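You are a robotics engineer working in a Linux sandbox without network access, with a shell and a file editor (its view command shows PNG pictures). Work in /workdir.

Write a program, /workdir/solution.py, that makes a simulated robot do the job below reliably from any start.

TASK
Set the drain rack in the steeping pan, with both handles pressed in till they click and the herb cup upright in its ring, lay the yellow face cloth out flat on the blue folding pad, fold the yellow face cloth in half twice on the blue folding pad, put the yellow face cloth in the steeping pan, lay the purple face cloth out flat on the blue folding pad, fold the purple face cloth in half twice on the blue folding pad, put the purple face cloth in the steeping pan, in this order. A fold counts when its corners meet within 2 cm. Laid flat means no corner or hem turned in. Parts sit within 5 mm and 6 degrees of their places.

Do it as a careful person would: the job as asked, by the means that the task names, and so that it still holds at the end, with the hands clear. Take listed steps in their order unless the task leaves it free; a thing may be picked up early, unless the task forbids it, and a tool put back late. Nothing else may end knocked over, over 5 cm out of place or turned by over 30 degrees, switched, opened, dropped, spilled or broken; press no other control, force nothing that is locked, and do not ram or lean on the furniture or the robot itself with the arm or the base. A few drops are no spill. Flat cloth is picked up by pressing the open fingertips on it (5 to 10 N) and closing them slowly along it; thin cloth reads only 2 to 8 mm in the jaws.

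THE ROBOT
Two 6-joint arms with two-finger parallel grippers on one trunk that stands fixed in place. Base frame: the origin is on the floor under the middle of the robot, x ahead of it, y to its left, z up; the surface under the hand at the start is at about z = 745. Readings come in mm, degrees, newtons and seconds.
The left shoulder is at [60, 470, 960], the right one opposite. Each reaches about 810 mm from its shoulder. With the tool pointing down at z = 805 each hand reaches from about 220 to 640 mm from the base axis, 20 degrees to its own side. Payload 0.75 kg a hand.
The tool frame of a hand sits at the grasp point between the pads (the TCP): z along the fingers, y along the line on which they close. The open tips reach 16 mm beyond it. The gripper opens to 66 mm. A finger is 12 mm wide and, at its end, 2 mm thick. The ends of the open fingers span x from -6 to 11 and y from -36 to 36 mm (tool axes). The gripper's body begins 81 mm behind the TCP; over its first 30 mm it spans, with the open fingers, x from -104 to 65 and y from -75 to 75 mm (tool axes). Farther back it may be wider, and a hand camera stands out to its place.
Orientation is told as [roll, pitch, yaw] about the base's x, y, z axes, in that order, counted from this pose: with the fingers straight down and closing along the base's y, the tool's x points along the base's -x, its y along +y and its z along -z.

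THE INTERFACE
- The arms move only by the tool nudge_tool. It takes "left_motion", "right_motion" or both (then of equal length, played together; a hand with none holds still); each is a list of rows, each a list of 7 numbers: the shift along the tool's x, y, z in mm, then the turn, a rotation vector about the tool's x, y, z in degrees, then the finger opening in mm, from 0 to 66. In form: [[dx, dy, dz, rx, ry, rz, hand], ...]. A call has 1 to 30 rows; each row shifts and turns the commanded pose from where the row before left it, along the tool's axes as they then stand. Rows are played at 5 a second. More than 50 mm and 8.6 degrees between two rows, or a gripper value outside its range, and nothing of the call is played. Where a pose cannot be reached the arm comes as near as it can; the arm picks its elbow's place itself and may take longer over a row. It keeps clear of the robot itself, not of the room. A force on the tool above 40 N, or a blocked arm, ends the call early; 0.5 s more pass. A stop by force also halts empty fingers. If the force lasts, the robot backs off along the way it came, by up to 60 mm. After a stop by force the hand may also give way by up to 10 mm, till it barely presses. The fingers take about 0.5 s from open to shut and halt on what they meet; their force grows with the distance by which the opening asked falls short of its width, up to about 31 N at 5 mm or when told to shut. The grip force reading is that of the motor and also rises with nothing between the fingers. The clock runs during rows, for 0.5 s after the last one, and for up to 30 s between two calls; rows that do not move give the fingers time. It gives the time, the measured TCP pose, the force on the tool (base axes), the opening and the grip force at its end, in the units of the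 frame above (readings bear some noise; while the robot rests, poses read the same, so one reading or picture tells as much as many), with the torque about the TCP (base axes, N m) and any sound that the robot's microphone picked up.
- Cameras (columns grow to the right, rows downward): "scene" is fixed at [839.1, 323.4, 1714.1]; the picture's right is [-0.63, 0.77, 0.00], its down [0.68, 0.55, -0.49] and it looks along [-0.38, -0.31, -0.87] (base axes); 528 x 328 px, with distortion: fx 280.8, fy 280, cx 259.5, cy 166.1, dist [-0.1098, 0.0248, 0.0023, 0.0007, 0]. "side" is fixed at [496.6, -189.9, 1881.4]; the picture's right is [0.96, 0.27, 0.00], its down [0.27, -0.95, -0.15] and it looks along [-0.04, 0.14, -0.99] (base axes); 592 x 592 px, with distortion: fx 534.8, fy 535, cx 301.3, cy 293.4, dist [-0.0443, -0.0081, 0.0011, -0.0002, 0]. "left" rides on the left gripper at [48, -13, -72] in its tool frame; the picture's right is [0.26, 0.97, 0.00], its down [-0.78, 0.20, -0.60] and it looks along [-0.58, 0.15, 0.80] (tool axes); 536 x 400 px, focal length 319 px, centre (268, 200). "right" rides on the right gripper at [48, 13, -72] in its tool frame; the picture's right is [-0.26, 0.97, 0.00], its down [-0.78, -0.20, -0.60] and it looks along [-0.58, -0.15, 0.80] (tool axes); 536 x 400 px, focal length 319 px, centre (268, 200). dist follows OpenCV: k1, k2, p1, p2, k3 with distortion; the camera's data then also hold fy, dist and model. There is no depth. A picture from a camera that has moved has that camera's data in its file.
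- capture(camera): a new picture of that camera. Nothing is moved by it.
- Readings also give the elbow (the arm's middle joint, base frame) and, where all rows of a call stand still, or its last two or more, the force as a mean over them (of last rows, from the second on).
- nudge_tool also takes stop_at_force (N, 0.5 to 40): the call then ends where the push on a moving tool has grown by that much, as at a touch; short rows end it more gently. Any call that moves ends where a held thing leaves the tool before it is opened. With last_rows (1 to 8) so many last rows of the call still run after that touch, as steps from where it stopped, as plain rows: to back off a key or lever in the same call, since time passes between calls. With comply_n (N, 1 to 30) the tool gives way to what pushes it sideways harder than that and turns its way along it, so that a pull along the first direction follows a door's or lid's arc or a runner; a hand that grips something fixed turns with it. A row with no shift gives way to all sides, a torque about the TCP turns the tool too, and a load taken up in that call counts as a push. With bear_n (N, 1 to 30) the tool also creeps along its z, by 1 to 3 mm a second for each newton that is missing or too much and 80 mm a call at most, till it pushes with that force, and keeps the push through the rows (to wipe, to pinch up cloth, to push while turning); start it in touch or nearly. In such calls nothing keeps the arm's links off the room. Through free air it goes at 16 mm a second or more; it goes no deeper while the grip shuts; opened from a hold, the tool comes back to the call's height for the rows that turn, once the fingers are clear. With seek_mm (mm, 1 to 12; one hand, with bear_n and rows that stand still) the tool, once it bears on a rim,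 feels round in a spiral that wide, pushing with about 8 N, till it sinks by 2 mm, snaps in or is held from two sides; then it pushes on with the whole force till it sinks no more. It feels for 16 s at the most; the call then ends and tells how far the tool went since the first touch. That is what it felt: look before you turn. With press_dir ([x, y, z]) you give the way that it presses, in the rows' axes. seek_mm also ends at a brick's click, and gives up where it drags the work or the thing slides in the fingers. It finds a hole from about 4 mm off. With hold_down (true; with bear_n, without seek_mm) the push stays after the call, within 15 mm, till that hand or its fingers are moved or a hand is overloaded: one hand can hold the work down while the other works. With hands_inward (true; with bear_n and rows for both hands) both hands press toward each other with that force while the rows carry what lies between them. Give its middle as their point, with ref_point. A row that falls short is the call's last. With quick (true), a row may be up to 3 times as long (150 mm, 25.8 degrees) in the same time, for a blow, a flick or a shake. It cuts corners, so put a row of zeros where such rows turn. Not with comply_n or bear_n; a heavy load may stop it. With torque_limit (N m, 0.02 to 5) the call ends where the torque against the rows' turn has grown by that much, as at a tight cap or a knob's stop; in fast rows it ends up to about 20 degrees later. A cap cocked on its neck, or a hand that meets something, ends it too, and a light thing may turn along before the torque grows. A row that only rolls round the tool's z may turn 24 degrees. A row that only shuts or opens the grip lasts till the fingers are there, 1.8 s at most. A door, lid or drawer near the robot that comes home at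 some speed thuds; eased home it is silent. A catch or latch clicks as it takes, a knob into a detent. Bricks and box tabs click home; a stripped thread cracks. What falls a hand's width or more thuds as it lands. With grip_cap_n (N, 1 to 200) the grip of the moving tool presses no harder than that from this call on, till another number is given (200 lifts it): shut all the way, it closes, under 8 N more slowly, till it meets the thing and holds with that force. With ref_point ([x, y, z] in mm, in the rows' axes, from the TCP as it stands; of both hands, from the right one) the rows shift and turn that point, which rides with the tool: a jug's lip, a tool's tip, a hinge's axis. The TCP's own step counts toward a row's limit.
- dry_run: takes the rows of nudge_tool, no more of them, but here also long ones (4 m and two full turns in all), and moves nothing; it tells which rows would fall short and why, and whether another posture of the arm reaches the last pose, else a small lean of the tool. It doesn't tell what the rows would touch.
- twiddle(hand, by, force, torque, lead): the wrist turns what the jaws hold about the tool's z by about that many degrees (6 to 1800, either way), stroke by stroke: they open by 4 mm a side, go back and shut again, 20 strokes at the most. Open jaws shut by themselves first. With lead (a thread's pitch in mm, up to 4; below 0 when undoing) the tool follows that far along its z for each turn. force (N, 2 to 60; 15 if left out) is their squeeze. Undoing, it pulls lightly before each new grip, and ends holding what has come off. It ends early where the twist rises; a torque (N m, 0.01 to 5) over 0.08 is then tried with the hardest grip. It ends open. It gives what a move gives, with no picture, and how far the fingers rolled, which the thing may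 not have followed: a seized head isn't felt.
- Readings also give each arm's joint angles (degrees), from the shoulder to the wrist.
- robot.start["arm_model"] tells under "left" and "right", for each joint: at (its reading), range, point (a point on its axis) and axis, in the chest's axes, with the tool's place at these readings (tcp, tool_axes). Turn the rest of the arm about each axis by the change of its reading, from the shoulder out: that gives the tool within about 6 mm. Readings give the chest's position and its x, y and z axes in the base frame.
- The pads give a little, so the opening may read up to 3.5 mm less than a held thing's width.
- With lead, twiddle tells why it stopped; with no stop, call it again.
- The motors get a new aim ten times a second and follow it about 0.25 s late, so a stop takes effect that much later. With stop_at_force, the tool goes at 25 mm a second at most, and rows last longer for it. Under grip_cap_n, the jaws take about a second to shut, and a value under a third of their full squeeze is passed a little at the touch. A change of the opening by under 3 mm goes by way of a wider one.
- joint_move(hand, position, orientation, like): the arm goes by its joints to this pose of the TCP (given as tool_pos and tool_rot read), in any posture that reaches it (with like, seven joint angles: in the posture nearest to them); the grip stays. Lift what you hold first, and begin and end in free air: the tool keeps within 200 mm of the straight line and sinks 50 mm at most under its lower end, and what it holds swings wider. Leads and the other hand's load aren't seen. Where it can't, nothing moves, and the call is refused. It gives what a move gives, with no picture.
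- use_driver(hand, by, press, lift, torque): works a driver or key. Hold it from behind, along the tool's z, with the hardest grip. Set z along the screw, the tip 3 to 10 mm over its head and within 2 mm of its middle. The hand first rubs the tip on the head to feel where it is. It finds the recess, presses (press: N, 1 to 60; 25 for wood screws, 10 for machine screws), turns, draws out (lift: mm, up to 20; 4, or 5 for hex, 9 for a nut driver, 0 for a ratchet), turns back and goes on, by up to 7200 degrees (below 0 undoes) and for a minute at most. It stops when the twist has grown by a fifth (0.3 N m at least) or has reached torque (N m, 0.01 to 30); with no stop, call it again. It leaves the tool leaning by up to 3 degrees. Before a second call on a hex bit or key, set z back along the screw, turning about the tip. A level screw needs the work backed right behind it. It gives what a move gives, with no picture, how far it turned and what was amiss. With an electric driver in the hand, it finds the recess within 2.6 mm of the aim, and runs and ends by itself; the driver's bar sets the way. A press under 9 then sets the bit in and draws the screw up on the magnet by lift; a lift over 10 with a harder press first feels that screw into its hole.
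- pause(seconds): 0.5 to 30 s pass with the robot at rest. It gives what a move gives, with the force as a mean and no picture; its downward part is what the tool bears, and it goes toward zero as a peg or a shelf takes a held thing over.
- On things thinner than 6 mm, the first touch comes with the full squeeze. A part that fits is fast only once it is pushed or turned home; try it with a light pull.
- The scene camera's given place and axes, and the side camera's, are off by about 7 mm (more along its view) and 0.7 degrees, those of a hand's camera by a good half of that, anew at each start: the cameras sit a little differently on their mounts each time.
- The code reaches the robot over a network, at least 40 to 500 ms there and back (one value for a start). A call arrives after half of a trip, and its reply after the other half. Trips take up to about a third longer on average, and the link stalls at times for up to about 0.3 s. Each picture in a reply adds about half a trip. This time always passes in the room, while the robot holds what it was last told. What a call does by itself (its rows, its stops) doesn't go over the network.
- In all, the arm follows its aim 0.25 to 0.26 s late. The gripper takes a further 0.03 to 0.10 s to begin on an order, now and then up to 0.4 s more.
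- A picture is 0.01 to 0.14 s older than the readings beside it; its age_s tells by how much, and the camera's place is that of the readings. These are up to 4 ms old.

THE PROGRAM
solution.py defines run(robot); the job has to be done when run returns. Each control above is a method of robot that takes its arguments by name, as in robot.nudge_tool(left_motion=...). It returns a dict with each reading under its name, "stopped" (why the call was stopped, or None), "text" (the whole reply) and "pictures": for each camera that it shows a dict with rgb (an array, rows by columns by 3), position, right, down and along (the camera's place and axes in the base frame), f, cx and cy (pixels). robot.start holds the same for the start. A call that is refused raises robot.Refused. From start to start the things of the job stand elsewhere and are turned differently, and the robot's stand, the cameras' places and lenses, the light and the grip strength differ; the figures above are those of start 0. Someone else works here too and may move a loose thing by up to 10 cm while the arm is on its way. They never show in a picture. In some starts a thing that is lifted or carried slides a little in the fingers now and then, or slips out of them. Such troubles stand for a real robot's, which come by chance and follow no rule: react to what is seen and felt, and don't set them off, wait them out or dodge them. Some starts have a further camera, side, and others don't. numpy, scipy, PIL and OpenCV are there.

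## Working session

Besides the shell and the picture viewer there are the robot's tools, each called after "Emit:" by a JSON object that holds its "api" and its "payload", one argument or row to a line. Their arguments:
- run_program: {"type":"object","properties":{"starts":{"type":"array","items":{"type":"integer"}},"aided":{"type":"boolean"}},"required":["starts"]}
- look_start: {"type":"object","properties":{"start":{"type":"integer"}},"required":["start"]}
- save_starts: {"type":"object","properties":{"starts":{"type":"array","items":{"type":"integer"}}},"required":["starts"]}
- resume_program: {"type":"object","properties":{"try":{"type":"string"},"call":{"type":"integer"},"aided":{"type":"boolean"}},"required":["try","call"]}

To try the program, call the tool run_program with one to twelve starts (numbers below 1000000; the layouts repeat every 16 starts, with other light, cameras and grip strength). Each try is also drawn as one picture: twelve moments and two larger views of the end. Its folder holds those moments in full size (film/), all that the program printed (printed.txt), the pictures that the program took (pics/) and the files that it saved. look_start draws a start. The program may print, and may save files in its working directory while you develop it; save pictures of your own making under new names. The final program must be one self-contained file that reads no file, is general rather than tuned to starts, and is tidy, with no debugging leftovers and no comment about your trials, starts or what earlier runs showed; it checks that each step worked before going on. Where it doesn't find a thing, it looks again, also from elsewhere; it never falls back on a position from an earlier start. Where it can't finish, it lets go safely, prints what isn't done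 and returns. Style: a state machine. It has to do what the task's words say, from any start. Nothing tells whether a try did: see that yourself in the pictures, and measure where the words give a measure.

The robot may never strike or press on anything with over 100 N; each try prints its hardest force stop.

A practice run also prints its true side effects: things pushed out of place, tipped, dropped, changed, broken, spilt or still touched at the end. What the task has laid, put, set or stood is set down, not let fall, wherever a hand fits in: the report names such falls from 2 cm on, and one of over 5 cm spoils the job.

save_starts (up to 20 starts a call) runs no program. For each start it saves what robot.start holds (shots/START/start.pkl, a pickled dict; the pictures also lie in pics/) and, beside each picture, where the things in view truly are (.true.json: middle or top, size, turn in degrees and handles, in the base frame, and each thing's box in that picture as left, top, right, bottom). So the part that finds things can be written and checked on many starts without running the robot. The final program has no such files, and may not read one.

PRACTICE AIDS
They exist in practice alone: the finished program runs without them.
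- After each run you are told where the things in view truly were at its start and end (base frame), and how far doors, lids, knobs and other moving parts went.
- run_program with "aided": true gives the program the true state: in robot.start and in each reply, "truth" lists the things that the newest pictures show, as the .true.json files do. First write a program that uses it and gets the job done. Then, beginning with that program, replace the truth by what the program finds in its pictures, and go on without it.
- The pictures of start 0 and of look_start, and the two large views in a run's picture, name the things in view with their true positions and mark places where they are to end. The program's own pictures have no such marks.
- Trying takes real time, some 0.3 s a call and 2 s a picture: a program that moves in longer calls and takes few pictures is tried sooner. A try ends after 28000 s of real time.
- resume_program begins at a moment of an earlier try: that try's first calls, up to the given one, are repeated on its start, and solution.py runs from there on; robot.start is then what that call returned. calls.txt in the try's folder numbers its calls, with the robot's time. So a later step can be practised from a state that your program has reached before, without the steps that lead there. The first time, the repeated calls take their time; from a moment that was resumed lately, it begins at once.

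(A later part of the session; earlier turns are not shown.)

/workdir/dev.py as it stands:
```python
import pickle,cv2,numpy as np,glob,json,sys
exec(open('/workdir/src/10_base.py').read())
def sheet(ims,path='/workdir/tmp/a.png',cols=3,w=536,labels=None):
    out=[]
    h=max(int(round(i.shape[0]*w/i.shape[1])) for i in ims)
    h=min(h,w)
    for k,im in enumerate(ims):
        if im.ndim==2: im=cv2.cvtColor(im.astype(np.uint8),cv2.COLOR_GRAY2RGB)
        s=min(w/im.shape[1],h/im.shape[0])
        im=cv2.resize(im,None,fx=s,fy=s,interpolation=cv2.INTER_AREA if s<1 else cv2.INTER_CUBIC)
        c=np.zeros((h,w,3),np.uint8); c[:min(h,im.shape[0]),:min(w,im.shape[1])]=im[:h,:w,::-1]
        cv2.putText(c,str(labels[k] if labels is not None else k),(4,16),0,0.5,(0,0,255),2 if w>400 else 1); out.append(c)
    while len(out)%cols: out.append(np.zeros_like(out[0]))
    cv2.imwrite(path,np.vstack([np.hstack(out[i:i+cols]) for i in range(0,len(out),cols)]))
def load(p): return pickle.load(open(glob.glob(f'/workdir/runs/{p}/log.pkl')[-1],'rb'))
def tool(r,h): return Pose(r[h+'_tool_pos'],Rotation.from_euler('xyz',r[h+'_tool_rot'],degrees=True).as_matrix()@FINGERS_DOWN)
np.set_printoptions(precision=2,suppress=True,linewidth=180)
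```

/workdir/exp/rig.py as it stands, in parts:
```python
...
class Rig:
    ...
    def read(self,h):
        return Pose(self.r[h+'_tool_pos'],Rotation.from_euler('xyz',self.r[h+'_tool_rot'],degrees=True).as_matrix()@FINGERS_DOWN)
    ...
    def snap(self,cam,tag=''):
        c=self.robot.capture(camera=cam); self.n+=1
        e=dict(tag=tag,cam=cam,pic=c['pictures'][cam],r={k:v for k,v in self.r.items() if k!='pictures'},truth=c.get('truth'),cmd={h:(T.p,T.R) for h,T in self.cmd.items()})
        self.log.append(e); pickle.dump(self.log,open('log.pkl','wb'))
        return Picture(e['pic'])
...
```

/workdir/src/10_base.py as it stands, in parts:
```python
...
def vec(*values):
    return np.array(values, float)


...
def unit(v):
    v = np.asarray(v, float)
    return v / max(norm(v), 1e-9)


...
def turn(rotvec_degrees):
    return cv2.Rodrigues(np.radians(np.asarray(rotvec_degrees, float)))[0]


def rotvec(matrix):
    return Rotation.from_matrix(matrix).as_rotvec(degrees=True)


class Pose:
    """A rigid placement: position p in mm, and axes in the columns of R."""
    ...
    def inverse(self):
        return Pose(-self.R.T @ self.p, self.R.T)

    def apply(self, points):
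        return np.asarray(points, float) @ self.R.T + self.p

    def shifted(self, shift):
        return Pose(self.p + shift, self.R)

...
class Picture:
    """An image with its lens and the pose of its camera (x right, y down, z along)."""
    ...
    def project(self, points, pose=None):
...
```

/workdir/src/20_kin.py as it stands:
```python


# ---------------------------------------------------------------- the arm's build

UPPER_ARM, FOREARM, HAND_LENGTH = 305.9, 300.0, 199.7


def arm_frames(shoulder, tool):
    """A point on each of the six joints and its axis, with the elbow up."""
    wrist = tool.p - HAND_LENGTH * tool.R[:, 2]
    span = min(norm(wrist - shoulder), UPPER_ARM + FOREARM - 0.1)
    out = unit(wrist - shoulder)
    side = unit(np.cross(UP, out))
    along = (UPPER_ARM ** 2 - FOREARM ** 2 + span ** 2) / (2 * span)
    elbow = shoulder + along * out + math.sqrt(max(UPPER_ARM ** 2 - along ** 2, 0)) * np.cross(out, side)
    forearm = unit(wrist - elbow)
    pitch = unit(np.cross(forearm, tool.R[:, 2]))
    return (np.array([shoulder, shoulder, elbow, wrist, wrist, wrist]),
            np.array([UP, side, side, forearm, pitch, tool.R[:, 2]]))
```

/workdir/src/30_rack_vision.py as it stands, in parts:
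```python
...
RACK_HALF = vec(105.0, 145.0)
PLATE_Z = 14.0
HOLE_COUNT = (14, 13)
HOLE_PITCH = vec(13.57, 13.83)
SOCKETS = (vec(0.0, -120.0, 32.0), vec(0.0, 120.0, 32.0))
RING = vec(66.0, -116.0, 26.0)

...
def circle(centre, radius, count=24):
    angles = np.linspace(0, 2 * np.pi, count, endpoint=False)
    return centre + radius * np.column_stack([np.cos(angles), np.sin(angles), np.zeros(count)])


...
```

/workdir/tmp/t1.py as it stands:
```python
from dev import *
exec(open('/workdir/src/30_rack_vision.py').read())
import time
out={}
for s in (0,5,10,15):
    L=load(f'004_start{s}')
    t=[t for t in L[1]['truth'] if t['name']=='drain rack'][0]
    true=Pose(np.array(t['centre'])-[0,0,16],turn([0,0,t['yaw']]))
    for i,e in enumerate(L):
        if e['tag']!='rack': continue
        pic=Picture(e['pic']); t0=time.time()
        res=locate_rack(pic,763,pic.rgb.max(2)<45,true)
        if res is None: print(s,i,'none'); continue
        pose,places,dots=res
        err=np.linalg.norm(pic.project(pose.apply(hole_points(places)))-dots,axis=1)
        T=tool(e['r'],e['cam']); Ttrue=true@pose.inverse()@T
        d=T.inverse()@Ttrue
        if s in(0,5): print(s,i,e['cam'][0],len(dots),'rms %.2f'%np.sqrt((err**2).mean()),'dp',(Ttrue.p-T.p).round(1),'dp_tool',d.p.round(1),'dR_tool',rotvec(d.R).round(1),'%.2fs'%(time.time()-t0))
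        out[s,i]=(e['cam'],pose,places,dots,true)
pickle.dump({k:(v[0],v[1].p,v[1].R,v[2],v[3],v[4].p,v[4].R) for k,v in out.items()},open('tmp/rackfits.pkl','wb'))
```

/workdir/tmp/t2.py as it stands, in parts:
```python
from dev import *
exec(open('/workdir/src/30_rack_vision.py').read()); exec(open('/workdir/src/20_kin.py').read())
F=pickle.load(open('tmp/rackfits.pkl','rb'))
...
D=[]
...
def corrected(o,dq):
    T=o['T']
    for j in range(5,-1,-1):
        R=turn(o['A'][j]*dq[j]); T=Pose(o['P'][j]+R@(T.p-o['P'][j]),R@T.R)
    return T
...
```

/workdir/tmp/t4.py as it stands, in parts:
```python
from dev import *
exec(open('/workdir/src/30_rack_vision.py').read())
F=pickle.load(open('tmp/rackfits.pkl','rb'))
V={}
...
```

```bash
cd /workdir; sed -i 's/^PLATE_Z = 14.0/PLATE_Z = 10.0/; s/vec(13.57, 13.83)/vec(13.54, 13.83)/; s/RING = vec(66.0, -116.0, 26.0)/RING = vec(66.0, -116.0, 22.0)/' src/30_rack_vision.py; sed -i 's/locate_rack(pic,763/locate_rack(pic,759/; s/if s in(0,5): print/if 0: print/' tmp/t1.py; ./py tmp/t1.py; cat > tmp/t5.py <<'EOF'
from t2 import *
def fit(obs,mode):
    N=len(obs)
    def res(x):
        r=[]
        for o in obs:
            dq=x[:6].copy()
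            if 'g' in mode: dq+=x[18:24]*o['g']
            T=corrected(o,dq)
            sh=np.zeros(3)
            if 's' in mode: sh+=x[24:27]
            if 'l' in mode: sh+=x[27]*unit(o['P'][2]-o['P'][1])+x[28]*o['A'][3]
            T=T.shifted(sh)
            if 't' in mode:
                R=turn([x[29],x[30],0]); T=Pose(o['P'][0]+R@(T.p-o['P'][0]),R@T.R)
            M=o['cam']@Pose(x[6:9],turn(x[9:12]))@o['rel']
            e=(o['true']@Pose(x[12:15],turn(x[15:18]))).inverse()@T@M
            tc=M.inverse().p
            r+=list(e.apply(tc)-tc)+list(rotvec(e.R)*5)
        return np.r_[np.array(r)/0.2,x[:6]/3,x[6:9]/3,x[9:12]/.4,x[12:15]/.3,x[15:18]/vec(.03,.03,.3),x[18:24]/vec(1,.3,.3,2,2,1),x[24:29]/3,x[29:]/.5]
    s=least_squares(res,np.zeros(31),method='lm'); r=s.fun[:6*len(obs)].reshape(-1,6)*.2
    return s.x,r,s.cost
for s,h,obs in D:
    for mode in ('','s','l','t','g','slg','sltg'):
        x,r,c=fit(obs,mode)
        print(s,h[0],mode.ljust(4),'%4d'%c,np.sqrt((r**2).mean(0))[:3],'dq',x[:6].round(1),'cam',x[6:9].round(1),x[19:23].round(2) if 'g' in mode else'',x[24:].round(1) if mode.strip('g') else '')
EOF
time timeout 300 ./py tmp/t5.py
```

```text
5 7 none
5 26 none
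0 r       124 [0.37 0.24 0.39] dq [-0.5  0.3 -0.5 -0.4  2.7  0.3] cam [ 1.9  1.  -5.5]  
0 r s      32 [0.17 0.15 0.21] dq [-0.2 -0.1 -0.  -0.4  2.6  0.4] cam [ 1.6  0.9 -6.5]  [ 6.   2.5 -0.6  0.   0.   0.   0. ]
0 r l      64 [0.32 0.29 0.23] dq [-0.5 -0.  -0.2 -0.4  2.7  0.4] cam [ 1.8  0.4 -4.3]  [0.  0.  0.  1.  2.3 0.  0. ]
0 r t     117 [0.38 0.23 0.36] dq [-0.5  0.6 -0.5 -0.4  2.6  0.3] cam [ 2.   1.  -5.4]  [ 0.   0.   0.   0.   0.   0.3 -0.1]
0 r g      91 [0.38 0.28 0.17] dq [-0.5  0.7 -0.2 -0.3  2.7  0.3] cam [ 2.   0.9 -5.2] [-0.03 -0.11 -0.23 -0.1 ] 
0 r slg    29 [0.16 0.13 0.19] dq [-0.2 -0.1  0.2 -0.4  2.7  0.4] cam [ 1.6  0.9 -6.5] [ 0.   -0.06  0.01 -0.17] [ 6.2  2.7 -0.1 -0.5 -0.1  0.   0. ]
0 r sltg   26 [0.17 0.13 0.15] dq [-0.2 -0.1  0.2 -0.4  2.7  0.3] cam [ 1.5  0.9 -6.7] [ 0.   -0.06 -0.02 -0.24] [ 6.3  3.  -0.2 -0.5 -0.3  0.   0.1]
0 l        49 [0.14 0.21 0.25] dq [-1.1 -0.1  0.3  2.8 -0.9 -2.1] cam [-1.2  4.7  0.4]  
0 l s      42 [0.15 0.2  0.22] dq [-1.   0.   0.3  2.8 -0.9 -2.2] cam [-1.3  4.3  0.9]  [-1.3 -0.8  2.1  0.   0.   0.   0. ]
0 l l      43 [0.16 0.21 0.21] dq [-1.1 -0.   0.2  2.8 -0.9 -2.2] cam [-1.2  4.7  0.2]  [ 0.   0.   0.   0.2 -0.6  0.   0. ]
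0 l t      21 [0.13 0.14 0.15] dq [-1.1 -0.2  0.3  2.7 -0.8 -2.2] cam [-1.2  4.8  0.5]  [ 0.   0.   0.   0.   0.   0.3 -0.2]
0 l g      45 [0.15 0.21 0.22] dq [-1.1 -0.2  0.3  2.8 -0.9 -2.2] cam [-1.2  4.7  0.3] [ 0.01  0.01  0.07 -0.18] 
0 l slg    37 [0.16 0.19 0.21] dq [-1.   0.1  0.4  2.8 -0.9 -2.2] cam [-1.3  4.6  0.1] [-0.   -0.03  0.21 -0.3 ] [-0.2 -1.8  1.5 -0.3 -1.   0.   0. ]
0 l sltg   15 [0.13 0.13 0.12] dq [-1.  -0.1  0.4  2.7 -0.9 -2.2] cam [-1.2  4.5  0.6] [ 0.01 -0.01  0.15 -0.04] [-0.7 -1.5  1.8 -0.5 -0.2  0.2 -0.2]
5 r        90 [0.24 0.28 0.26] dq [ 0.8 -0.   0.1 -1.4 -1.3  1. ] cam [ 0.9 -3.  -5.7]  
5 r s      72 [0.23 0.26 0.22] dq [ 0.8  0.1 -0.1 -1.4 -1.2  1. ] cam [ 1.  -2.5 -5.7]  [-1.6 -2.2 -1.   0.   0.   0.   0. ]
5 r l      77 [0.19 0.28 0.24] dq [ 0.8  0.1 -0.  -1.4 -1.3  1. ] cam [ 1.1 -2.4 -6.6]  [ 0.   0.   0.  -1.1 -0.9  0.   0. ]
5 r t      76 [0.23 0.28 0.26] dq [ 0.8 -0.6  0.1 -1.4 -1.2  1.1] cam [ 0.9 -3.1 -5.8]  [ 0.   0.   0.   0.   0.  -0.5  0.4]
5 r g      73 [0.26 0.28 0.24] dq [ 0.8 -0.3  0.3 -1.4 -1.3  1.1] cam [ 0.9 -3.3 -5.5] [ 0.02 -0.    0.59 -0.  ] 
5 r slg    65 [0.21 0.26 0.23] dq [ 0.8 -0.1  0.  -1.5 -1.3  1. ] cam [ 1.  -2.9 -5.7] [0.01 0.   0.5  0.12] [-0.6 -1.2  0.4 -0.8 -0.   0.   0. ]
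5 r sltg   63 [0.2  0.27 0.23] dq [ 0.9 -0.3  0.1 -1.4 -1.2  1. ] cam [ 1.  -2.9 -5.9] [ 0.01 -0.01  0.26  0.05] [-0.4 -1.1  0.2 -0.8 -0.1 -0.2  0.2]
5 l       151 [0.24 0.34 0.38] dq [-1.9 -0.   0.1  3.8 -2.   1.1] cam [ 1.5  1.2 10.4]  
5 l s      97 [0.25 0.28 0.19] dq [-1.4  0.2 -0.1  3.8 -2.   1.1] cam [ 1.6  0.8 11.2]  [-6.5 -1.   2.1  0.   0.   0.   0. ]
5 l l      95 [0.19 0.31 0.21] dq [-1.9  0.1 -0.   3.8 -2.   1.2] cam [1.5 1.7 9.1]  [ 0.   0.   0.  -0.9 -1.8  0.   0. ]
5 l t     150 [0.24 0.34 0.38] dq [-1.9 -0.2  0.1  3.8 -2.   1.1] cam [ 1.5  1.2 10.3]  [0.  0.  0.  0.  0.  0.2 0.1]
5 l g     134 [0.27 0.34 0.26] dq [-1.9 -0.5  0.4  3.8 -2.   1.2] cam [ 1.6  1.  10.5] [ 0.03 -0.03  0.29 -0.09] 
5 l slg    77 [0.19 0.19 0.22] dq [-1.4  0.1  0.5  3.9 -1.9  1.1] cam [1.5 1.5 9.6] [ 0.01 -0.14  0.39 -0.17] [-4.7 -3.4  0.9 -1.2 -1.9  0.   0. ]
5 l sltg   76 [0.19 0.2  0.23] dq [-1.4  0.   0.4  3.9 -1.9  1.1] cam [1.5 1.5 9.7] [ 0.01 -0.14  0.3  -0.17] [-4.9 -3.3  1.  -1.1 -1.9  0.1  0. ]
10 r        59 [0.19 0.27 0.22] dq [-0.2 -0.1 -0.3  1.5 -0.   1.5] cam [-3.2 -1.5  6.9]  
10 r s      26 [0.18 0.18 0.14] dq [-0.4  0.  -0.7  1.4  0.1  1.4] cam [-3.  -0.9  6.7]  [-3.4 -1.6 -2.1  0.   0.   0.   0. ]
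10 r l      30 [0.16 0.19 0.17] dq [-0.2  0.1 -0.6  1.4 -0.   1.4] cam [-3.  -1.   5.9]  [ 0.   0.   0.  -1.7 -1.1  0.   0. ]
10 r t      51 [0.18 0.24 0.21] dq [-0.2 -0.5 -0.3  1.4 -0.   1.5] cam [-3.2 -1.6  6.9]  [ 0.   0.   0.   0.   0.  -0.3  0.3]
10 r g      48 [0.21 0.27 0.17] dq [-0.2 -0.4 -0.1  1.4 -0.1  1.5] cam [-3.2 -1.8  7.1] [ 0.02 -0.01  0.34  0.04] 
10 r slg    19 [0.15 0.15 0.15] dq [-0.3 -0.2 -0.3  1.4  0.   1.4] cam [-3.  -0.9  5.9] [ 0.02 -0.06  0.06 -0.  ] [-1.8  0.3 -2.1 -1.2 -0.9  0.   0. ]
10 r sltg   15 [0.11 0.14 0.12] dq [-0.4 -0.1 -0.6  1.4  0.   1.3] cam [-3.1 -0.9  6. ] [ 0.01 -0.02 -0.03  0.02] [-2.4 -0.1 -1.8 -0.9 -0.9  0.   0.2]
10 l       256 [0.28 0.44 0.43] dq [ 0.4 -0.1  0.7 -0.  -0.2 -1. ] cam [ 0.6  1.5 -2.9]  
10 l s     203 [0.27 0.36 0.43] dq [ 0.1  0.1  0.9 -0.  -0.4 -0.9] cam [ 0.7  0.3 -1.9]  [3.8 1.2 5.2 0.  0.  0.  0. ]
10 l l     243 [0.3  0.45 0.45] dq [ 0.4 -0.1  0.8 -0.  -0.2 -1. ] cam [ 0.8  1.  -2.1]  [ 0.   0.   0.   1.6 -0.2  0.   0. ]
10 l t      56 [0.17 0.2  0.2 ] dq [ 0.3  0.5  0.8 -0.2 -0.4 -1.3] cam [ 0.6  1.4 -2.6]  [ 0.  0.  0.  0.  0. -0. -1.]
10 l g     203 [0.22 0.38 0.51] dq [ 0.4  0.1  1.  -0.  -0.1 -1. ] cam [ 0.6  1.8 -3.1] [-0.01 -0.09 -0.9  -0.88] 
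10 l slg   170 [0.19 0.35 0.48] dq [ 0.   0.4  1.2 -0.  -0.2 -1. ] cam [ 0.5  1.3 -3.3] [-0.03 -0.13 -0.57 -1.08] [ 4.5  1.   2.1  0.1 -2.1  0.   0. ]
10 l sltg   21 [0.13 0.15 0.13] dq [-0.1  0.6  0.9 -0.2 -0.5 -1.3] cam [ 0.5  1.  -2.9] [-0.01  0.01  0.04 -0.18] [ 4.7  0.6  3.3 -0.6 -1.1  0.1 -0.9]
15 r       117 [0.19 0.37 0.42] dq [ 1.3  0.5 -0.4 -4.8  0.8 -0.8] cam [ 1.9  1.4 -3.8]  
15 r s      44 [0.18 0.19 0.23] dq [ 1.4  0.1  0.1 -4.8  0.8 -0.9] cam [ 1.5  1.5 -4.5]  [ 3.4  4.  -1.6  0.   0.   0.   0. ]
15 r l      76 [0.24 0.29 0.35] dq [ 1.3  0.3 -0.2 -4.8  0.8 -0.8] cam [ 1.5  0.9 -2.6]  [0.  0.  0.  1.  1.8 0.  0. ]
15 r t     115 [0.19 0.36 0.42] dq [ 1.3  0.4 -0.4 -4.8  0.8 -0.8] cam [ 1.9  1.4 -3.7]  [ 0.   0.   0.   0.   0.  -0.2 -0. ]
15 r g      92 [0.19 0.4  0.23] dq [ 1.3  1.  -0.4 -4.8  0.8 -0.8] cam [ 1.9  1.4 -3.7] [-0.04 -0.02  0.02 -0.14] 
15 r slg    38 [0.16 0.17 0.19] dq [ 1.4  0.2  0.2 -4.8  0.8 -0.9] cam [ 1.5  1.7 -5.2] [-0.01 -0.03  0.24 -0.19] [ 4.4  5.4 -1.6 -0.9 -1.1  0.   0. ]
15 r sltg   33 [0.13 0.16 0.2 ] dq [ 1.4 -0.2  0.2 -4.8  0.9 -0.9] cam [ 1.5  1.8 -5.3] [-0.01 -0.04 -0.17 -0.22] [ 4.4  5.3 -1.8 -0.6 -1.1 -0.5  0.2]
15 l       298 [0.21 0.48 0.66] dq [-0.4 -0.5  0.6 -1.  -2.9 -1.8] cam [-0.2  3.1 -4.3]  
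15 l s     130 [0.28 0.27 0.3 ] dq [-0.1  0.  -0.  -0.9 -2.9 -1.7] cam [-0.6  3.1 -3.4]  [-7.5  3.4  1.6  0.   0.   0.   0. ]
15 l l     163 [0.25 0.46 0.29] dq [-0.4  0.   0.1 -1.  -2.9 -1.7] cam [-0.6  4.4 -7. ]  [ 0.   0.   0.  -2.2 -3.5  0.   0. ]
15 l t     288 [0.2  0.49 0.65] dq [-0.4 -0.8  0.5 -1.  -2.8 -1.9] cam [-0.2  3.1 -4.5]  [0.  0.  0.  0.  0.  0.3 0.2]
15 l g     176 [0.2  0.54 0.23] dq [-0.5 -1.4  1.  -0.9 -2.9 -1.8] cam [ 0.1  3.  -4.5] [ 0.09 -0.03  0.55 -0.08] 
15 l slg    91 [0.19 0.23 0.23] dq [-0.1 -0.6  0.8 -0.9 -2.8 -1.8] cam [-0.6  3.3 -4.5] [ 0.06 -0.16  0.3  -0.27] [-5.8  1.2  1.3 -1.3 -0.9  0.   0. ]
15 l sltg   83 [0.17 0.2  0.25] dq [-0.1 -0.5  0.9 -0.8 -2.8 -1.7] cam [-0.6  3.3 -4.5] [ 0.06 -0.2   0.34 -0.4 ] [-5.9  1.3  1.3 -1.3 -1.2 -0.2  0.1]
real	0m30.647s
user	0m30.660s
sys	0m0.126s
```

```bash
cd /workdir
cat > tmp/t6.py <<'EOF'
from t2 import *
src=open('tmp/t5.py').read().split('for s,h,obs in D')[0]; exec(src)
ims=[];M={}
for s,h,obs in D:
    x,r,c=fit(obs,'slt'); cam=obs[0]['cam']@Pose(x[6:9],turn(x[9:12])); M[s,h]=(cam.p,cam.R)
    L=load(f'004_start{s}'); 
    es=[e for e in L if e['cam']==h and e['tag']=='rack']
    med=np.max([e['pic']['rgb'] for e in es],0)
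    pic=Picture(es[0]['pic'])
    for sy in(-1,1):
        P=np.array([[xx,sy*yy,16] for xx in(-6,0,6) for yy in(33,35)])
        uv=pic.project(P,cam); c=uv.mean(0).round().astype(int)
        crop=cv2.resize(np.clip(med[c[1]-30:c[1]+30,c[0]-30:c[0]+30]*2.,0,255).astype(np.uint8),None,fx=4,fy=4,interpolation=cv2.INTER_CUBIC)
        for q in uv: cv2.circle(crop,tuple(((q-c+30.5)*4-.5).round().astype(int)),2,(255,0,0),-1)
        ims.append(crop)
pickle.dump(M,open('tmp/mounts.pkl','wb'))
sheet(ims,cols=4,w=240)
EOF
timeout 200 ./py tmp/t6.py
```

```text
(no output)
```

View /workdir/tmp/a.png

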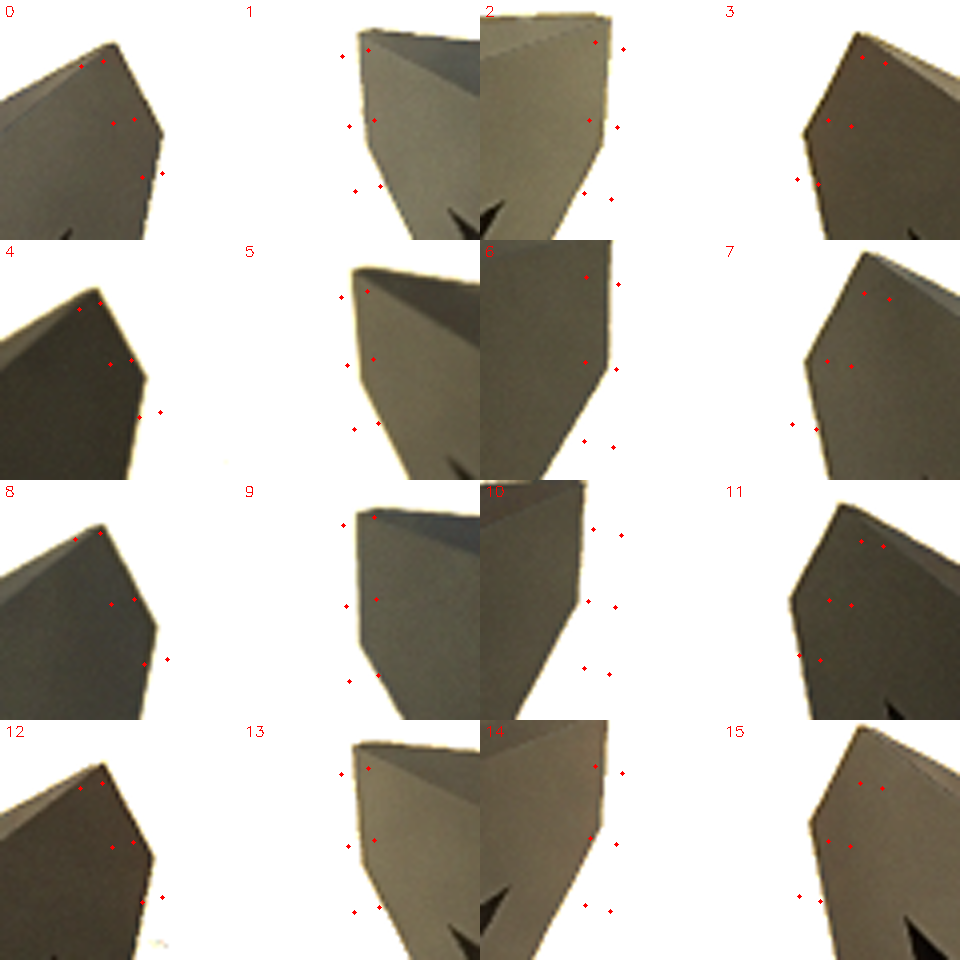

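```bash
cd /workdir; cat > tmp/t7.py <<'EOF'
from t2 import *
for s,h,obs in D[:6]:
    print(s,h)
    lag=np.array([o['lag'] for o in obs]); tau=np.array([o['tau'] for o in obs]); g=np.array([o['g'] for o in obs])
    for j in range(6):
        k=np.polyfit(lag[:,j],tau[:,j],1); r=tau[:,j]-np.polyval(k,lag[:,j])
        print('  j',j,'lag',np.sort(lag[:,j]).round(2),'k',k.round(2),'res %.2f'%r.std())
# fingertips
M=pickle.load(open('tmp/mounts.pkl','rb'))
def tips(ims,pic,mount):
    bright=np.max([i[...,:2].mean(2) for i in ims],0).astype(np.float32); out=[]
    for sy in(-1,1):
        c=pic.project(vec(6,sy*34,16),mount).round().astype(int)
        crop=cv2.resize(bright[c[1]-45:c[1]+45,c[0]-45:c[0]+45],None,fx=4,fy=4,interpolation=cv2.INTER_LINEAR)
        dark=crop<0.5*(np.percentile(crop,10)+np.percentile(crop,75))
        ys,xs=np.nonzero(dark); d=vec(-sy*0.45,-0.9); sc=xs*d[0]+ys*d[1]; k=sc>sc.max()-1.5
        out.append((vec(xs[k].mean(),ys[k].mean())+.5)/4-.5+c-45)
    return np.array(out)
R=[]
for s,h,obs in D:
    L=load(f'004_start{s}'); es=[e for e in L if e['cam']==h and e['tag']=='rack']; pic=Picture(es[0]['pic'])
    R.append((pic,Pose(*M[s,h]),tips([e['pic']['rgb'] for e in es],pic,obs[0]['cam'])))
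f=lambda x:np.concatenate([(p.project(np.array([[x[0],-x[1],x[2]],x]),m)-t).ravel() for p,m,t in R])
s=least_squares(f,[6,33,16]); print(s.x,s.fun.reshape(-1,4))
s=least_squares(lambda x:f([x[0],x[1],16]),[6,33]); print(s.x,s.fun.reshape(-1,4))
for o in D[0][2][:2]+D[1][2][:2]+D[2][2][:1]: print(o['cam'].p,rotvec(o['cam'].R))
EOF
timeout 200 ./py tmp/t7.py
```

```text
0 right
  j 0 lag [-0.62 -0.53 -0.3  -0.27 -0.2  -0.19  0.05  0.06  0.07  0.12  0.14  0.17  0.23  0.3 ] k [-1.74 -0.46] res 0.75
  j 1 lag [-2.   -1.75 -1.69 -1.58 -1.36 -1.32  0.01  0.33  0.44  0.53  0.58  0.67  0.68  0.74] k [0.27 1.54] res 0.95
  j 2 lag [-1.03 -0.8  -0.67 -0.67 -0.51 -0.48 -0.48 -0.46 -0.13  0.12  0.21  0.37  0.83  1.2 ] k [-5.88  0.7 ] res 2.93
  j 3 lag [-0.23 -0.2  -0.09  0.03  0.09  0.14  0.31  0.33  0.4   0.5   0.58  0.69  0.77  1.53] k [-0.17  0.13] res 0.25
  j 4 lag [-1.16 -0.63 -0.6  -0.29 -0.18  0.06  0.23  0.28  0.35  0.36  0.43  0.49  0.5   0.51] k [0.7  0.92] res 3.10
  j 5 lag [-1.16 -0.96 -0.75 -0.72 -0.71 -0.3  -0.29 -0.28 -0.23 -0.19 -0.14  0.27  0.29  0.63] k [0.06 0.01] res 0.05
0 left
  j 0 lag [-0.26 -0.21 -0.21 -0.12 -0.09 -0.07 -0.07 -0.07  0.08  0.18  0.2   0.22  0.27  0.29] k [-1.    0.14] res 0.36
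  j 1 lag [-1.68 -1.66 -1.42 -1.39 -1.29 -1.17 -0.6  -0.2   0.53  0.59  0.68  0.71  0.92  0.95] k [0.62 1.14] res 0.85
  j 2 lag [-1.2  -0.73 -0.45 -0.32 -0.3  -0.22  0.05  0.43  0.48  0.5   0.6   0.76  0.9   0.93] k [-5.99  0.65] res 2.27
  j 3 lag [-0.52 -0.51 -0.5  -0.28 -0.26 -0.18 -0.16 -0.13 -0.07 -0.04  0.04  0.17  0.31  0.39] k [0.26 0.04] res 0.14
  j 4 lag [-1.02 -0.87 -0.46 -0.42 -0.31 -0.26 -0.19 -0.14  0.01  0.03  0.21  0.36  0.44  0.7 ] k [3.83 0.54] res 2.37
  j 5 lag [-0.63 -0.44 -0.41 -0.4  -0.24 -0.22 -0.14 -0.14  0.16  0.19  0.21  0.38  0.55  0.56] k [-0.03  0.01] res 0.04
5 right
  j 0 lag [-0.38 -0.23 -0.13 -0.11  0.08  0.19  0.22  0.23  0.25  0.26  0.27  0.29  0.53] k [-0.32 -0.12] res 0.35
  j 1 lag [-1.49 -1.26 -1.23 -1.21  0.49  0.54  0.74  0.78  0.8   0.83  1.05  1.06  1.07] k [0.23 0.6 ] res 1.80
  j 2 lag [-1.48 -0.99 -0.86 -0.73 -0.72 -0.63 -0.44 -0.03  0.25  0.39  0.51  0.55  0.82] k [-6.19 -0.22] res 1.84
  j 3 lag [-0.38 -0.37 -0.33 -0.29 -0.24 -0.17 -0.15 -0.15 -0.13  0.13  0.24  0.28  1.2 ] k [ 0.35 -0.06] res 0.18
  j 4 lag [-0.9  -0.32 -0.3  -0.22 -0.07  0.07  0.15  0.24  0.26  0.31  0.31  0.49  0.61] k [3.16 0.82] res 2.46
  j 5 lag [-0.83 -0.69 -0.49 -0.19  0.04  0.05  0.13  0.32  0.32  0.39  0.4   0.44  0.5 ] k [ 0.02 -0.  ] res 0.05
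5 left
  j 0 lag [-0.6  -0.42 -0.21 -0.2  -0.18 -0.13 -0.02 -0.01  0.02  0.04  0.05  0.06  0.14] k [0.56 0.06] res 0.68
  j 1 lag [-2.07 -1.59 -1.1  -0.92  0.5   0.56  0.63  0.66  0.77  0.77  0.94  1.    1.05] k [-0.18  0.27] res 1.55
  j 2 lag [-1.29 -0.96 -0.9  -0.69 -0.41 -0.03  0.43  0.45  0.56  0.62  0.69  0.87  0.93] k [-4.6   0.78] res 2.08
  j 3 lag [-1.84 -0.75 -0.22 -0.13 -0.08 -0.07 -0.05  0.01  0.03  0.11  0.18  0.39  0.55] k [0.06 0.02] res 0.15
  j 4 lag [-1.1  -0.76 -0.54 -0.31 -0.12  0.18  0.25  0.32  0.34  0.42  0.81  0.81  0.98] k [2.93 0.42] res 1.84
  j 5 lag [-0.6  -0.38 -0.35 -0.33 -0.27 -0.2   0.02  0.09  0.21  0.35  0.38  0.48  1.52] k [ 0.02 -0.01] res 0.05
10 right
  j 0 lag [-0.45 -0.43 -0.26 -0.26 -0.22 -0.22 -0.11 -0.08 -0.03  0.01  0.02  0.06  0.12  0.2 ] k [-2.05 -0.55] res 0.44
  j 1 lag [-1.32 -1.25 -1.18 -1.11 -1.   -0.7  -0.67  0.64  0.76  0.78  0.83  1.46  1.5   1.55] k [0.18 1.34] res 1.82
  j 2 lag [-1.94 -1.83 -1.31 -1.3  -1.24 -1.16 -1.07 -0.59 -0.19 -0.09  0.22  0.35  0.4   0.83] k [-4.99 -2.09] res 2.26
  j 3 lag [-0.48  0.09  0.18  0.3   0.35  0.43  0.44  0.5   0.51  0.57  0.62  0.67  0.9   1.21] k [-0.2   0.17] res 0.21
  j 4 lag [-1.18 -0.53 -0.47 -0.41 -0.22 -0.17  0.03  0.14  0.22  0.33  0.36  0.61  0.78  0.85] k [1.99 0.6 ] res 2.85
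  j 5 lag [-1.09 -1.05 -0.79 -0.68 -0.58 -0.51 -0.46 -0.46 -0.36 -0.13 -0.01  0.05  0.47  0.49] k [-0.04 -0.01] res 0.06
10 left
  j 0 lag [-0.46 -0.32 -0.28 -0.18 -0.15 -0.14 -0.11  0.06  0.11  0.11  0.3   0.44  0.58  0.68] k [-0.99  0.45] res 0.48
  j 1 lag [-1.43 -1.41 -1.23 -1.09 -1.09 -0.93 -0.83  0.28  0.61  0.63  0.75  0.75  0.8   0.97] k [0.72 0.94] res 0.97
  j 2 lag [-1.22 -1.04 -0.93 -0.71 -0.45 -0.43 -0.37 -0.27  0.01  0.43  0.53  0.55  0.71  0.84] k [-6.58 -0.26] res 2.33
  j 3 lag [-0.55 -0.42 -0.36 -0.35 -0.3  -0.18 -0.05  0.    0.08  0.08  0.1   0.14  0.17  0.19] k [-0.05 -0.09] res 0.28
  j 4 lag [-0.82 -0.64 -0.36 -0.24 -0.2  -0.    0.04  0.11  0.12  0.34  0.41  0.42  0.48  0.84] k [1.96 0.28] res 2.66
  j 5 lag [-0.66 -0.62 -0.53 -0.38 -0.31 -0.27 -0.06 -0.    0.24  0.37  0.38  0.41  0.46  0.81] k [0.01 0.  ] res 0.06
[ 3.49 37.08 27.19] [[-2.09 -2.42  0.79 -2.46]
 [-1.36  0.13 -0.06 -0.17]
 [ 1.5  -4.41  1.58 -2.91]
 [-0.25  5.16 -1.78  2.01]
 [ 0.1  -5.7  -0.88 -6.01]
 [ 4.94  4.06  4.25  1.63]
 [ 0.58 -2.    1.73 -1.09]
 [-0.62  7.08 -0.21  6.74]]
[ 8.34 33.22] [[-6.91 -0.89 -4.62 -0.74]
 [ 3.38 -0.07  5.82  0.06]
 [-3.07 -1.65 -3.47  0.14]
 [ 1.85  5.76  4.63  3.63]
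 [-5.17 -4.14 -3.2  -5.15]
 [ 9.81  6.2   9.3   3.72]
 [-4.52 -0.76 -3.58  0.19]
 [ 4.09  8.94  4.44  8.52]]
[ 47.46  13.86 -71.85] [-25.79 -33.24 100.87]
[ 47.11  13.11 -72.27] [-25.65 -33.23 100.68]
[ 47.74 -13.72 -71.21] [-31.06 -24.    72.51]
[ 47.77 -12.71 -70.73] [-30.98 -23.99  72.48]
[ 48.07  13.6  -71.96] [-25.66 -33.35 100.74]
```

```bash
cd /workdir; cat >> src/20_kin.py <<'EOF'


def swung(shoulder, tool, degrees):
    """The tool's pose after each joint has turned by so many degrees."""
    points, axes = arm_frames(shoulder, tool)
    p, R = tool.p, tool.R
    for point, axis, angle in zip(points[::-1], axes[::-1], degrees[::-1]):
        step = turn(axis * angle)
        p, R = point + step @ (p - point), step @ R
    return Pose(p, R)


def joint_steps(shoulder, tool, goal):
    """The joints' turns, in degrees, that lead from a tool pose to one nearby."""
    points, axes = arm_frames(shoulder, tool)
    jacobian = np.vstack([np.cross(axes, tool.p - points).T / HAND_LENGTH, axes.T])
    gap = np.concatenate([np.degrees(goal.p - tool.p) / HAND_LENGTH, rotvec(goal.R @ tool.R.T)])
    return np.linalg.solve(jacobian.T @ jacobian + 1e-4 * np.eye(6), jacobian.T @ gap)


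# An arm's errors: six joint zeros, the foot's shift and tilt, two link lengths, the camera's shift and turn.
ERROR_SPREAD = vec(1, 0.5, 0.6, 2.5, 2, 2, 4, 4, 2.5, 0.4, 0.4, 1, 1, 3, 3, 4, 0.25, 0.25, 0.25)


def true_tool(shoulder, reading, errors):
    """Where the tool truly is when the motors give this reading."""
    points, axes = arm_frames(shoulder, reading)
    tool = swung(shoulder, reading, errors[:6])
    tilt = turn([errors[9], errors[10], 0])
    longer = errors[11] * unit(points[2] - shoulder) + errors[12] * axes[3]
    return Pose(shoulder + errors[6:9] + tilt @ (tool.p + longer - shoulder), tilt @ tool.R)


def true_mount(mount, errors):
    return mount @ Pose(errors[13:16], turn(errors[16:19]))
EOF
cat > tmp/t8.py <<'EOF'
from dev import *
exec(open('/workdir/src/30_rack_vision.py').read()); exec(open('/workdir/src/20_kin.py').read())
exec(open('tmp/t7.py').read().split('# fingertips')[1].split('R=[]')[0].replace("M=pickle","#"))
F=pickle.load(open('tmp/rackfits.pkl','rb'))
SH={'left':vec(60,470,960),'right':vec(60,-470,960)}
RR=[]
for s in (0,5,10,15):
    L=load(f'004_start{s}'); st=pickle.load(open(f'shots/{s}/start.pkl','rb'))
    for h in('right','left'):
        mount=tool(st,h).inverse()@Picture(st['pictures'][h]).pose
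        obs=[]
        for (ss,i),v in F.items():
            if ss==s and v[0]==h:
                pic=Picture(L[i]['pic']); true=Pose(v[5],v[6])
                obs.append((pic.pose@mount.inverse(),pic.pose.inverse()@Pose(v[1],v[2])))
        def res(x):
            r=[]; m=true_mount(mount,x); rack=(true@Pose(x[19:22],turn(x[22:]))).inverse()
            for T,rel in obs:
                e=rack@true_tool(SH[h],T,x)@m@rel; tc=rel.inverse().p
                r+=list(e.apply(tc)-tc)+list(rotvec(e.R)*5)
            return np.r_[np.array(r)/0.2,x[:19]/ERROR_SPREAD,x[19:]/vec(.3,.3,.3,.03,.03,.3)]
        f=least_squares(res,np.zeros(25),method='lm'); x=f.x
        print(s,h[0],mount.p,'%d'%f.cost,np.sqrt((f.fun[:-25].reshape(-1,6)**2).mean(0))*.2,x[:19].round(1))
        es=[e for e in L if e['cam']==h and e['tag']=='rack']
        RR.append((pic,true_mount(mount,x),tips([e['pic']['rgb'] for e in es],pic,mount)))
f=lambda x:np.concatenate([(p.project(np.array([[x[0],-x[1],x[2]],x]),m)-t).ravel() for p,m,t in RR])
s=least_squares(f,[6,33,16]); print(s.x,s.fun.reshape(-1,4))
s=least_squares(lambda x:f([x[0],x[1],16]),[6,33]); print(s.x,s.fun.reshape(-1,4))
EOF
timeout 200 ./py tmp/t8.py
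```

```text
0 r [ 48.38  12.95 -72.68] 26 [0.18 0.11 0.15 0.11 0.16 0.12] [-0.1 -0.1  0.  -0.4  2.6  0.3  7.1  2.3  0.   0.   0.1 -0.5 -0.1  1.6  1.  -6.7 -0.2 -0.3 -0.2]
0 l [ 47.54 -13.58 -70.93] 18 [0.15 0.14 0.14 0.06 0.12 0.07] [-0.9 -0.1  0.3  2.7 -0.9 -2.3 -1.5 -2.   1.3  0.3 -0.1 -0.1 -0.3 -1.2  4.5  0.6  0.2 -0.  -0.1]
5 r [ 48.36  13.   -73.  ] 66 [0.19 0.27 0.25 0.24 0.18 0.35] [ 0.8 -0.3 -0.1 -1.4 -1.2  1.  -1.1 -1.4 -0.3 -0.3  0.2 -0.4 -0.2  1.1 -2.6 -5.9  0.1  0.2  0.1]
5 l [ 47.39 -12.99 -70.49] 84 [0.23 0.29 0.2  0.34 0.25 0.31] [-1.2  0.1 -0.1  3.8 -2.   1.1 -7.3 -4.   1.3  0.2 -0.  -0.5 -1.1  1.7  1.3 10.3  0.3 -0.1 -0.1]
10 r [ 47.92  12.84 -73.3 ] 15 [0.11 0.13 0.12 0.09 0.07 0.07] [-0.4  0.1 -0.7  1.4  0.   1.4 -3.3 -0.4 -1.5  0.   0.2 -0.5 -0.8 -3.1 -1.   6.4 -0.1 -0.2 -0.1]
10 l [ 49.26 -13.52 -70.28] 27 [0.14 0.15 0.15 0.11 0.11 0.11] [-0.1  0.5  0.9 -0.2 -0.5 -1.3  5.2  1.2  3.4  0.1 -0.9 -0.9 -0.8  0.6  1.  -3.  -0.5  0.  -0. ]
15 r [ 48.33  13.2  -72.37] 37 [0.16 0.19 0.22 0.14 0.16 0.14] [ 1.3 -0.2  0.1 -4.8  0.9 -0.9  4.   5.5 -1.3 -0.4  0.1 -0.9 -0.6  1.6  1.7 -5.1 -0.   0.  -0. ]
15 l [ 48.49 -13.77 -70.9 ] 123 [0.18 0.25 0.24 0.49 0.25 0.45] [ 0.  -0.1 -0.1 -0.9 -2.8 -1.7 -7.2  1.6 -0.6  0.   0.2  0.6 -1.3 -0.5  3.6 -4.5 -0.5 -0.2 -0.2]
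[ 6.19 34.79 20.75] [[ 0.98 -0.95  1.29  0.06]
 [ 0.04 -0.1   2.52 -0.14]
 [ 2.35 -4.06  0.25 -2.64]
 [-1.6  -0.9   1.98 -0.52]
 [ 2.16 -3.79 -0.48 -2.73]
 [ 0.57  6.34  0.86  4.31]
 [ 2.   -0.47  0.91  1.05]
 [ 1.45  2.11  1.41  2.17]]
[ 8.24 33.15] [[-0.94 -0.22 -1.02  0.92]
 [ 2.16 -0.16  5.17  0.  ]
 [ 0.44 -2.84 -1.97 -1.27]
 [-0.75 -1.    5.   -0.05]
 [ 0.06 -3.02 -1.45 -2.21]
 [ 2.45  7.39  2.86  5.33]
 [-0.09  0.18 -1.4   1.76]
 [ 3.62  2.64  3.52  2.69]]
```

```bash
cd /workdir; cat > tmp/t9.py <<'EOF'
from dev import *
for h in('right','left'):
    A=[]
    for s in range(32):
        st=pickle.load(open(f'shots/{s}/start.pkl','rb'))
        m=tool(st,h).inverse()@Picture(st['pictures'][h]).pose; A.append(np.r_[m.p,rotvec(m.R)])
    A=np.array(A); print(h,A.mean(0),A.std(0))
    for s in (0,5,10,15):
        B=[]
        for e in load(f'004_start{s}'):
            if e['cam']==h:
                m=tool(e['r'],h).inverse()@Picture(e['pic']).pose; B.append(np.r_[m.p,rotvec(m.R)])
        B=np.array(B); print(s,A[s],np.median(B,0),B.std(0))
    print(B[-8:])
EOF
./py tmp/t9.py
```

```text
right [ 48.4   12.83 -72.75 -25.68 -33.38 100.79] [0.32 0.28 0.27 0.07 0.06 0.05]
0 [ 48.38  12.95 -72.68 -25.6  -33.33 100.77] [ 48.26  13.19 -72.65 -25.63 -33.25 100.83] [0.55 0.51 0.41 0.16 0.16 0.1 ]
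5 [ 48.36  13.   -73.   -25.67 -33.49 100.87] [ 48.28  13.18 -72.73 -25.68 -33.49 100.79] [0.48 0.37 0.46 0.1  0.11 0.13]
10 [ 47.92  12.84 -73.3  -25.62 -33.34 100.77] [ 47.86  12.57 -72.59 -25.67 -33.35 100.82] [0.56 0.46 0.59 0.08 0.11 0.13]
15 [ 48.33  13.2  -72.37 -25.69 -33.36 100.69] [ 48.15  13.15 -72.47 -25.68 -33.29 100.76] [0.43 0.54 0.43 0.09 0.11 0.17]
[[ 48.36  13.24 -72.91 -25.66 -33.26 100.71]
 [ 48.15  13.04 -72.38 -25.66 -33.3  100.74]
 [ 48.44  12.86 -72.38 -25.68 -33.33 100.71]
 [ 48.3   12.88 -72.13 -25.7  -33.3  100.69]
 [ 48.16  13.03 -72.28 -25.61 -33.29 100.76]
 [ 48.11  11.75 -72.75 -25.55 -33.23 100.81]
 [ 46.95  13.36 -72.07 -25.6  -33.24 100.69]
 [ 48.8   13.64 -72.24 -25.63 -33.4  100.79]]
left [ 48.08 -12.79 -70.66 -31.15 -23.98  72.42] [0.79 0.79 0.24 0.07 0.06 0.05]
0 [ 47.54 -13.58 -70.93 -31.15 -23.92  72.48] [ 47.85 -13.19 -70.83 -31.08 -23.94  72.47] [0.55 0.47 0.33 0.11 0.11 0.18]
5 [ 47.39 -12.99 -70.49 -31.13 -24.12  72.44] [ 47.62 -12.4  -70.48 -31.16 -24.07  72.49] [0.82 0.57 0.42 0.11 0.11 0.15]
10 [ 49.26 -13.52 -70.28 -31.09 -24.    72.49] [ 49.2  -14.06 -70.67 -31.13 -23.94  72.46] [0.81 0.67 0.33 0.08 0.1  0.12]
15 [ 48.49 -13.77 -70.9  -31.19 -23.87  72.36] [ 48.49 -13.62 -70.89 -31.14 -23.94  72.36] [0.71 0.52 0.49 0.1  0.09 0.14]
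[[ 48.32 -15.01 -70.83 -31.27 -23.76  72.  ]
 [ 47.34 -13.18 -71.22 -31.08 -23.88  72.4 ]
 [ 48.68 -13.77 -70.77 -31.38 -23.98  72.1 ]
 [ 48.49 -13.92 -71.27 -31.15 -23.93  72.38]
 [ 48.61 -13.72 -71.1  -31.13 -23.93  72.38]
 [ 48.74 -13.71 -70.92 -31.16 -23.95  72.34]
 [ 48.54 -13.61 -70.89 -31.11 -23.89  72.34]
 [ 48.54 -13.74 -70.86 -31.21 -23.86  72.35]]
```

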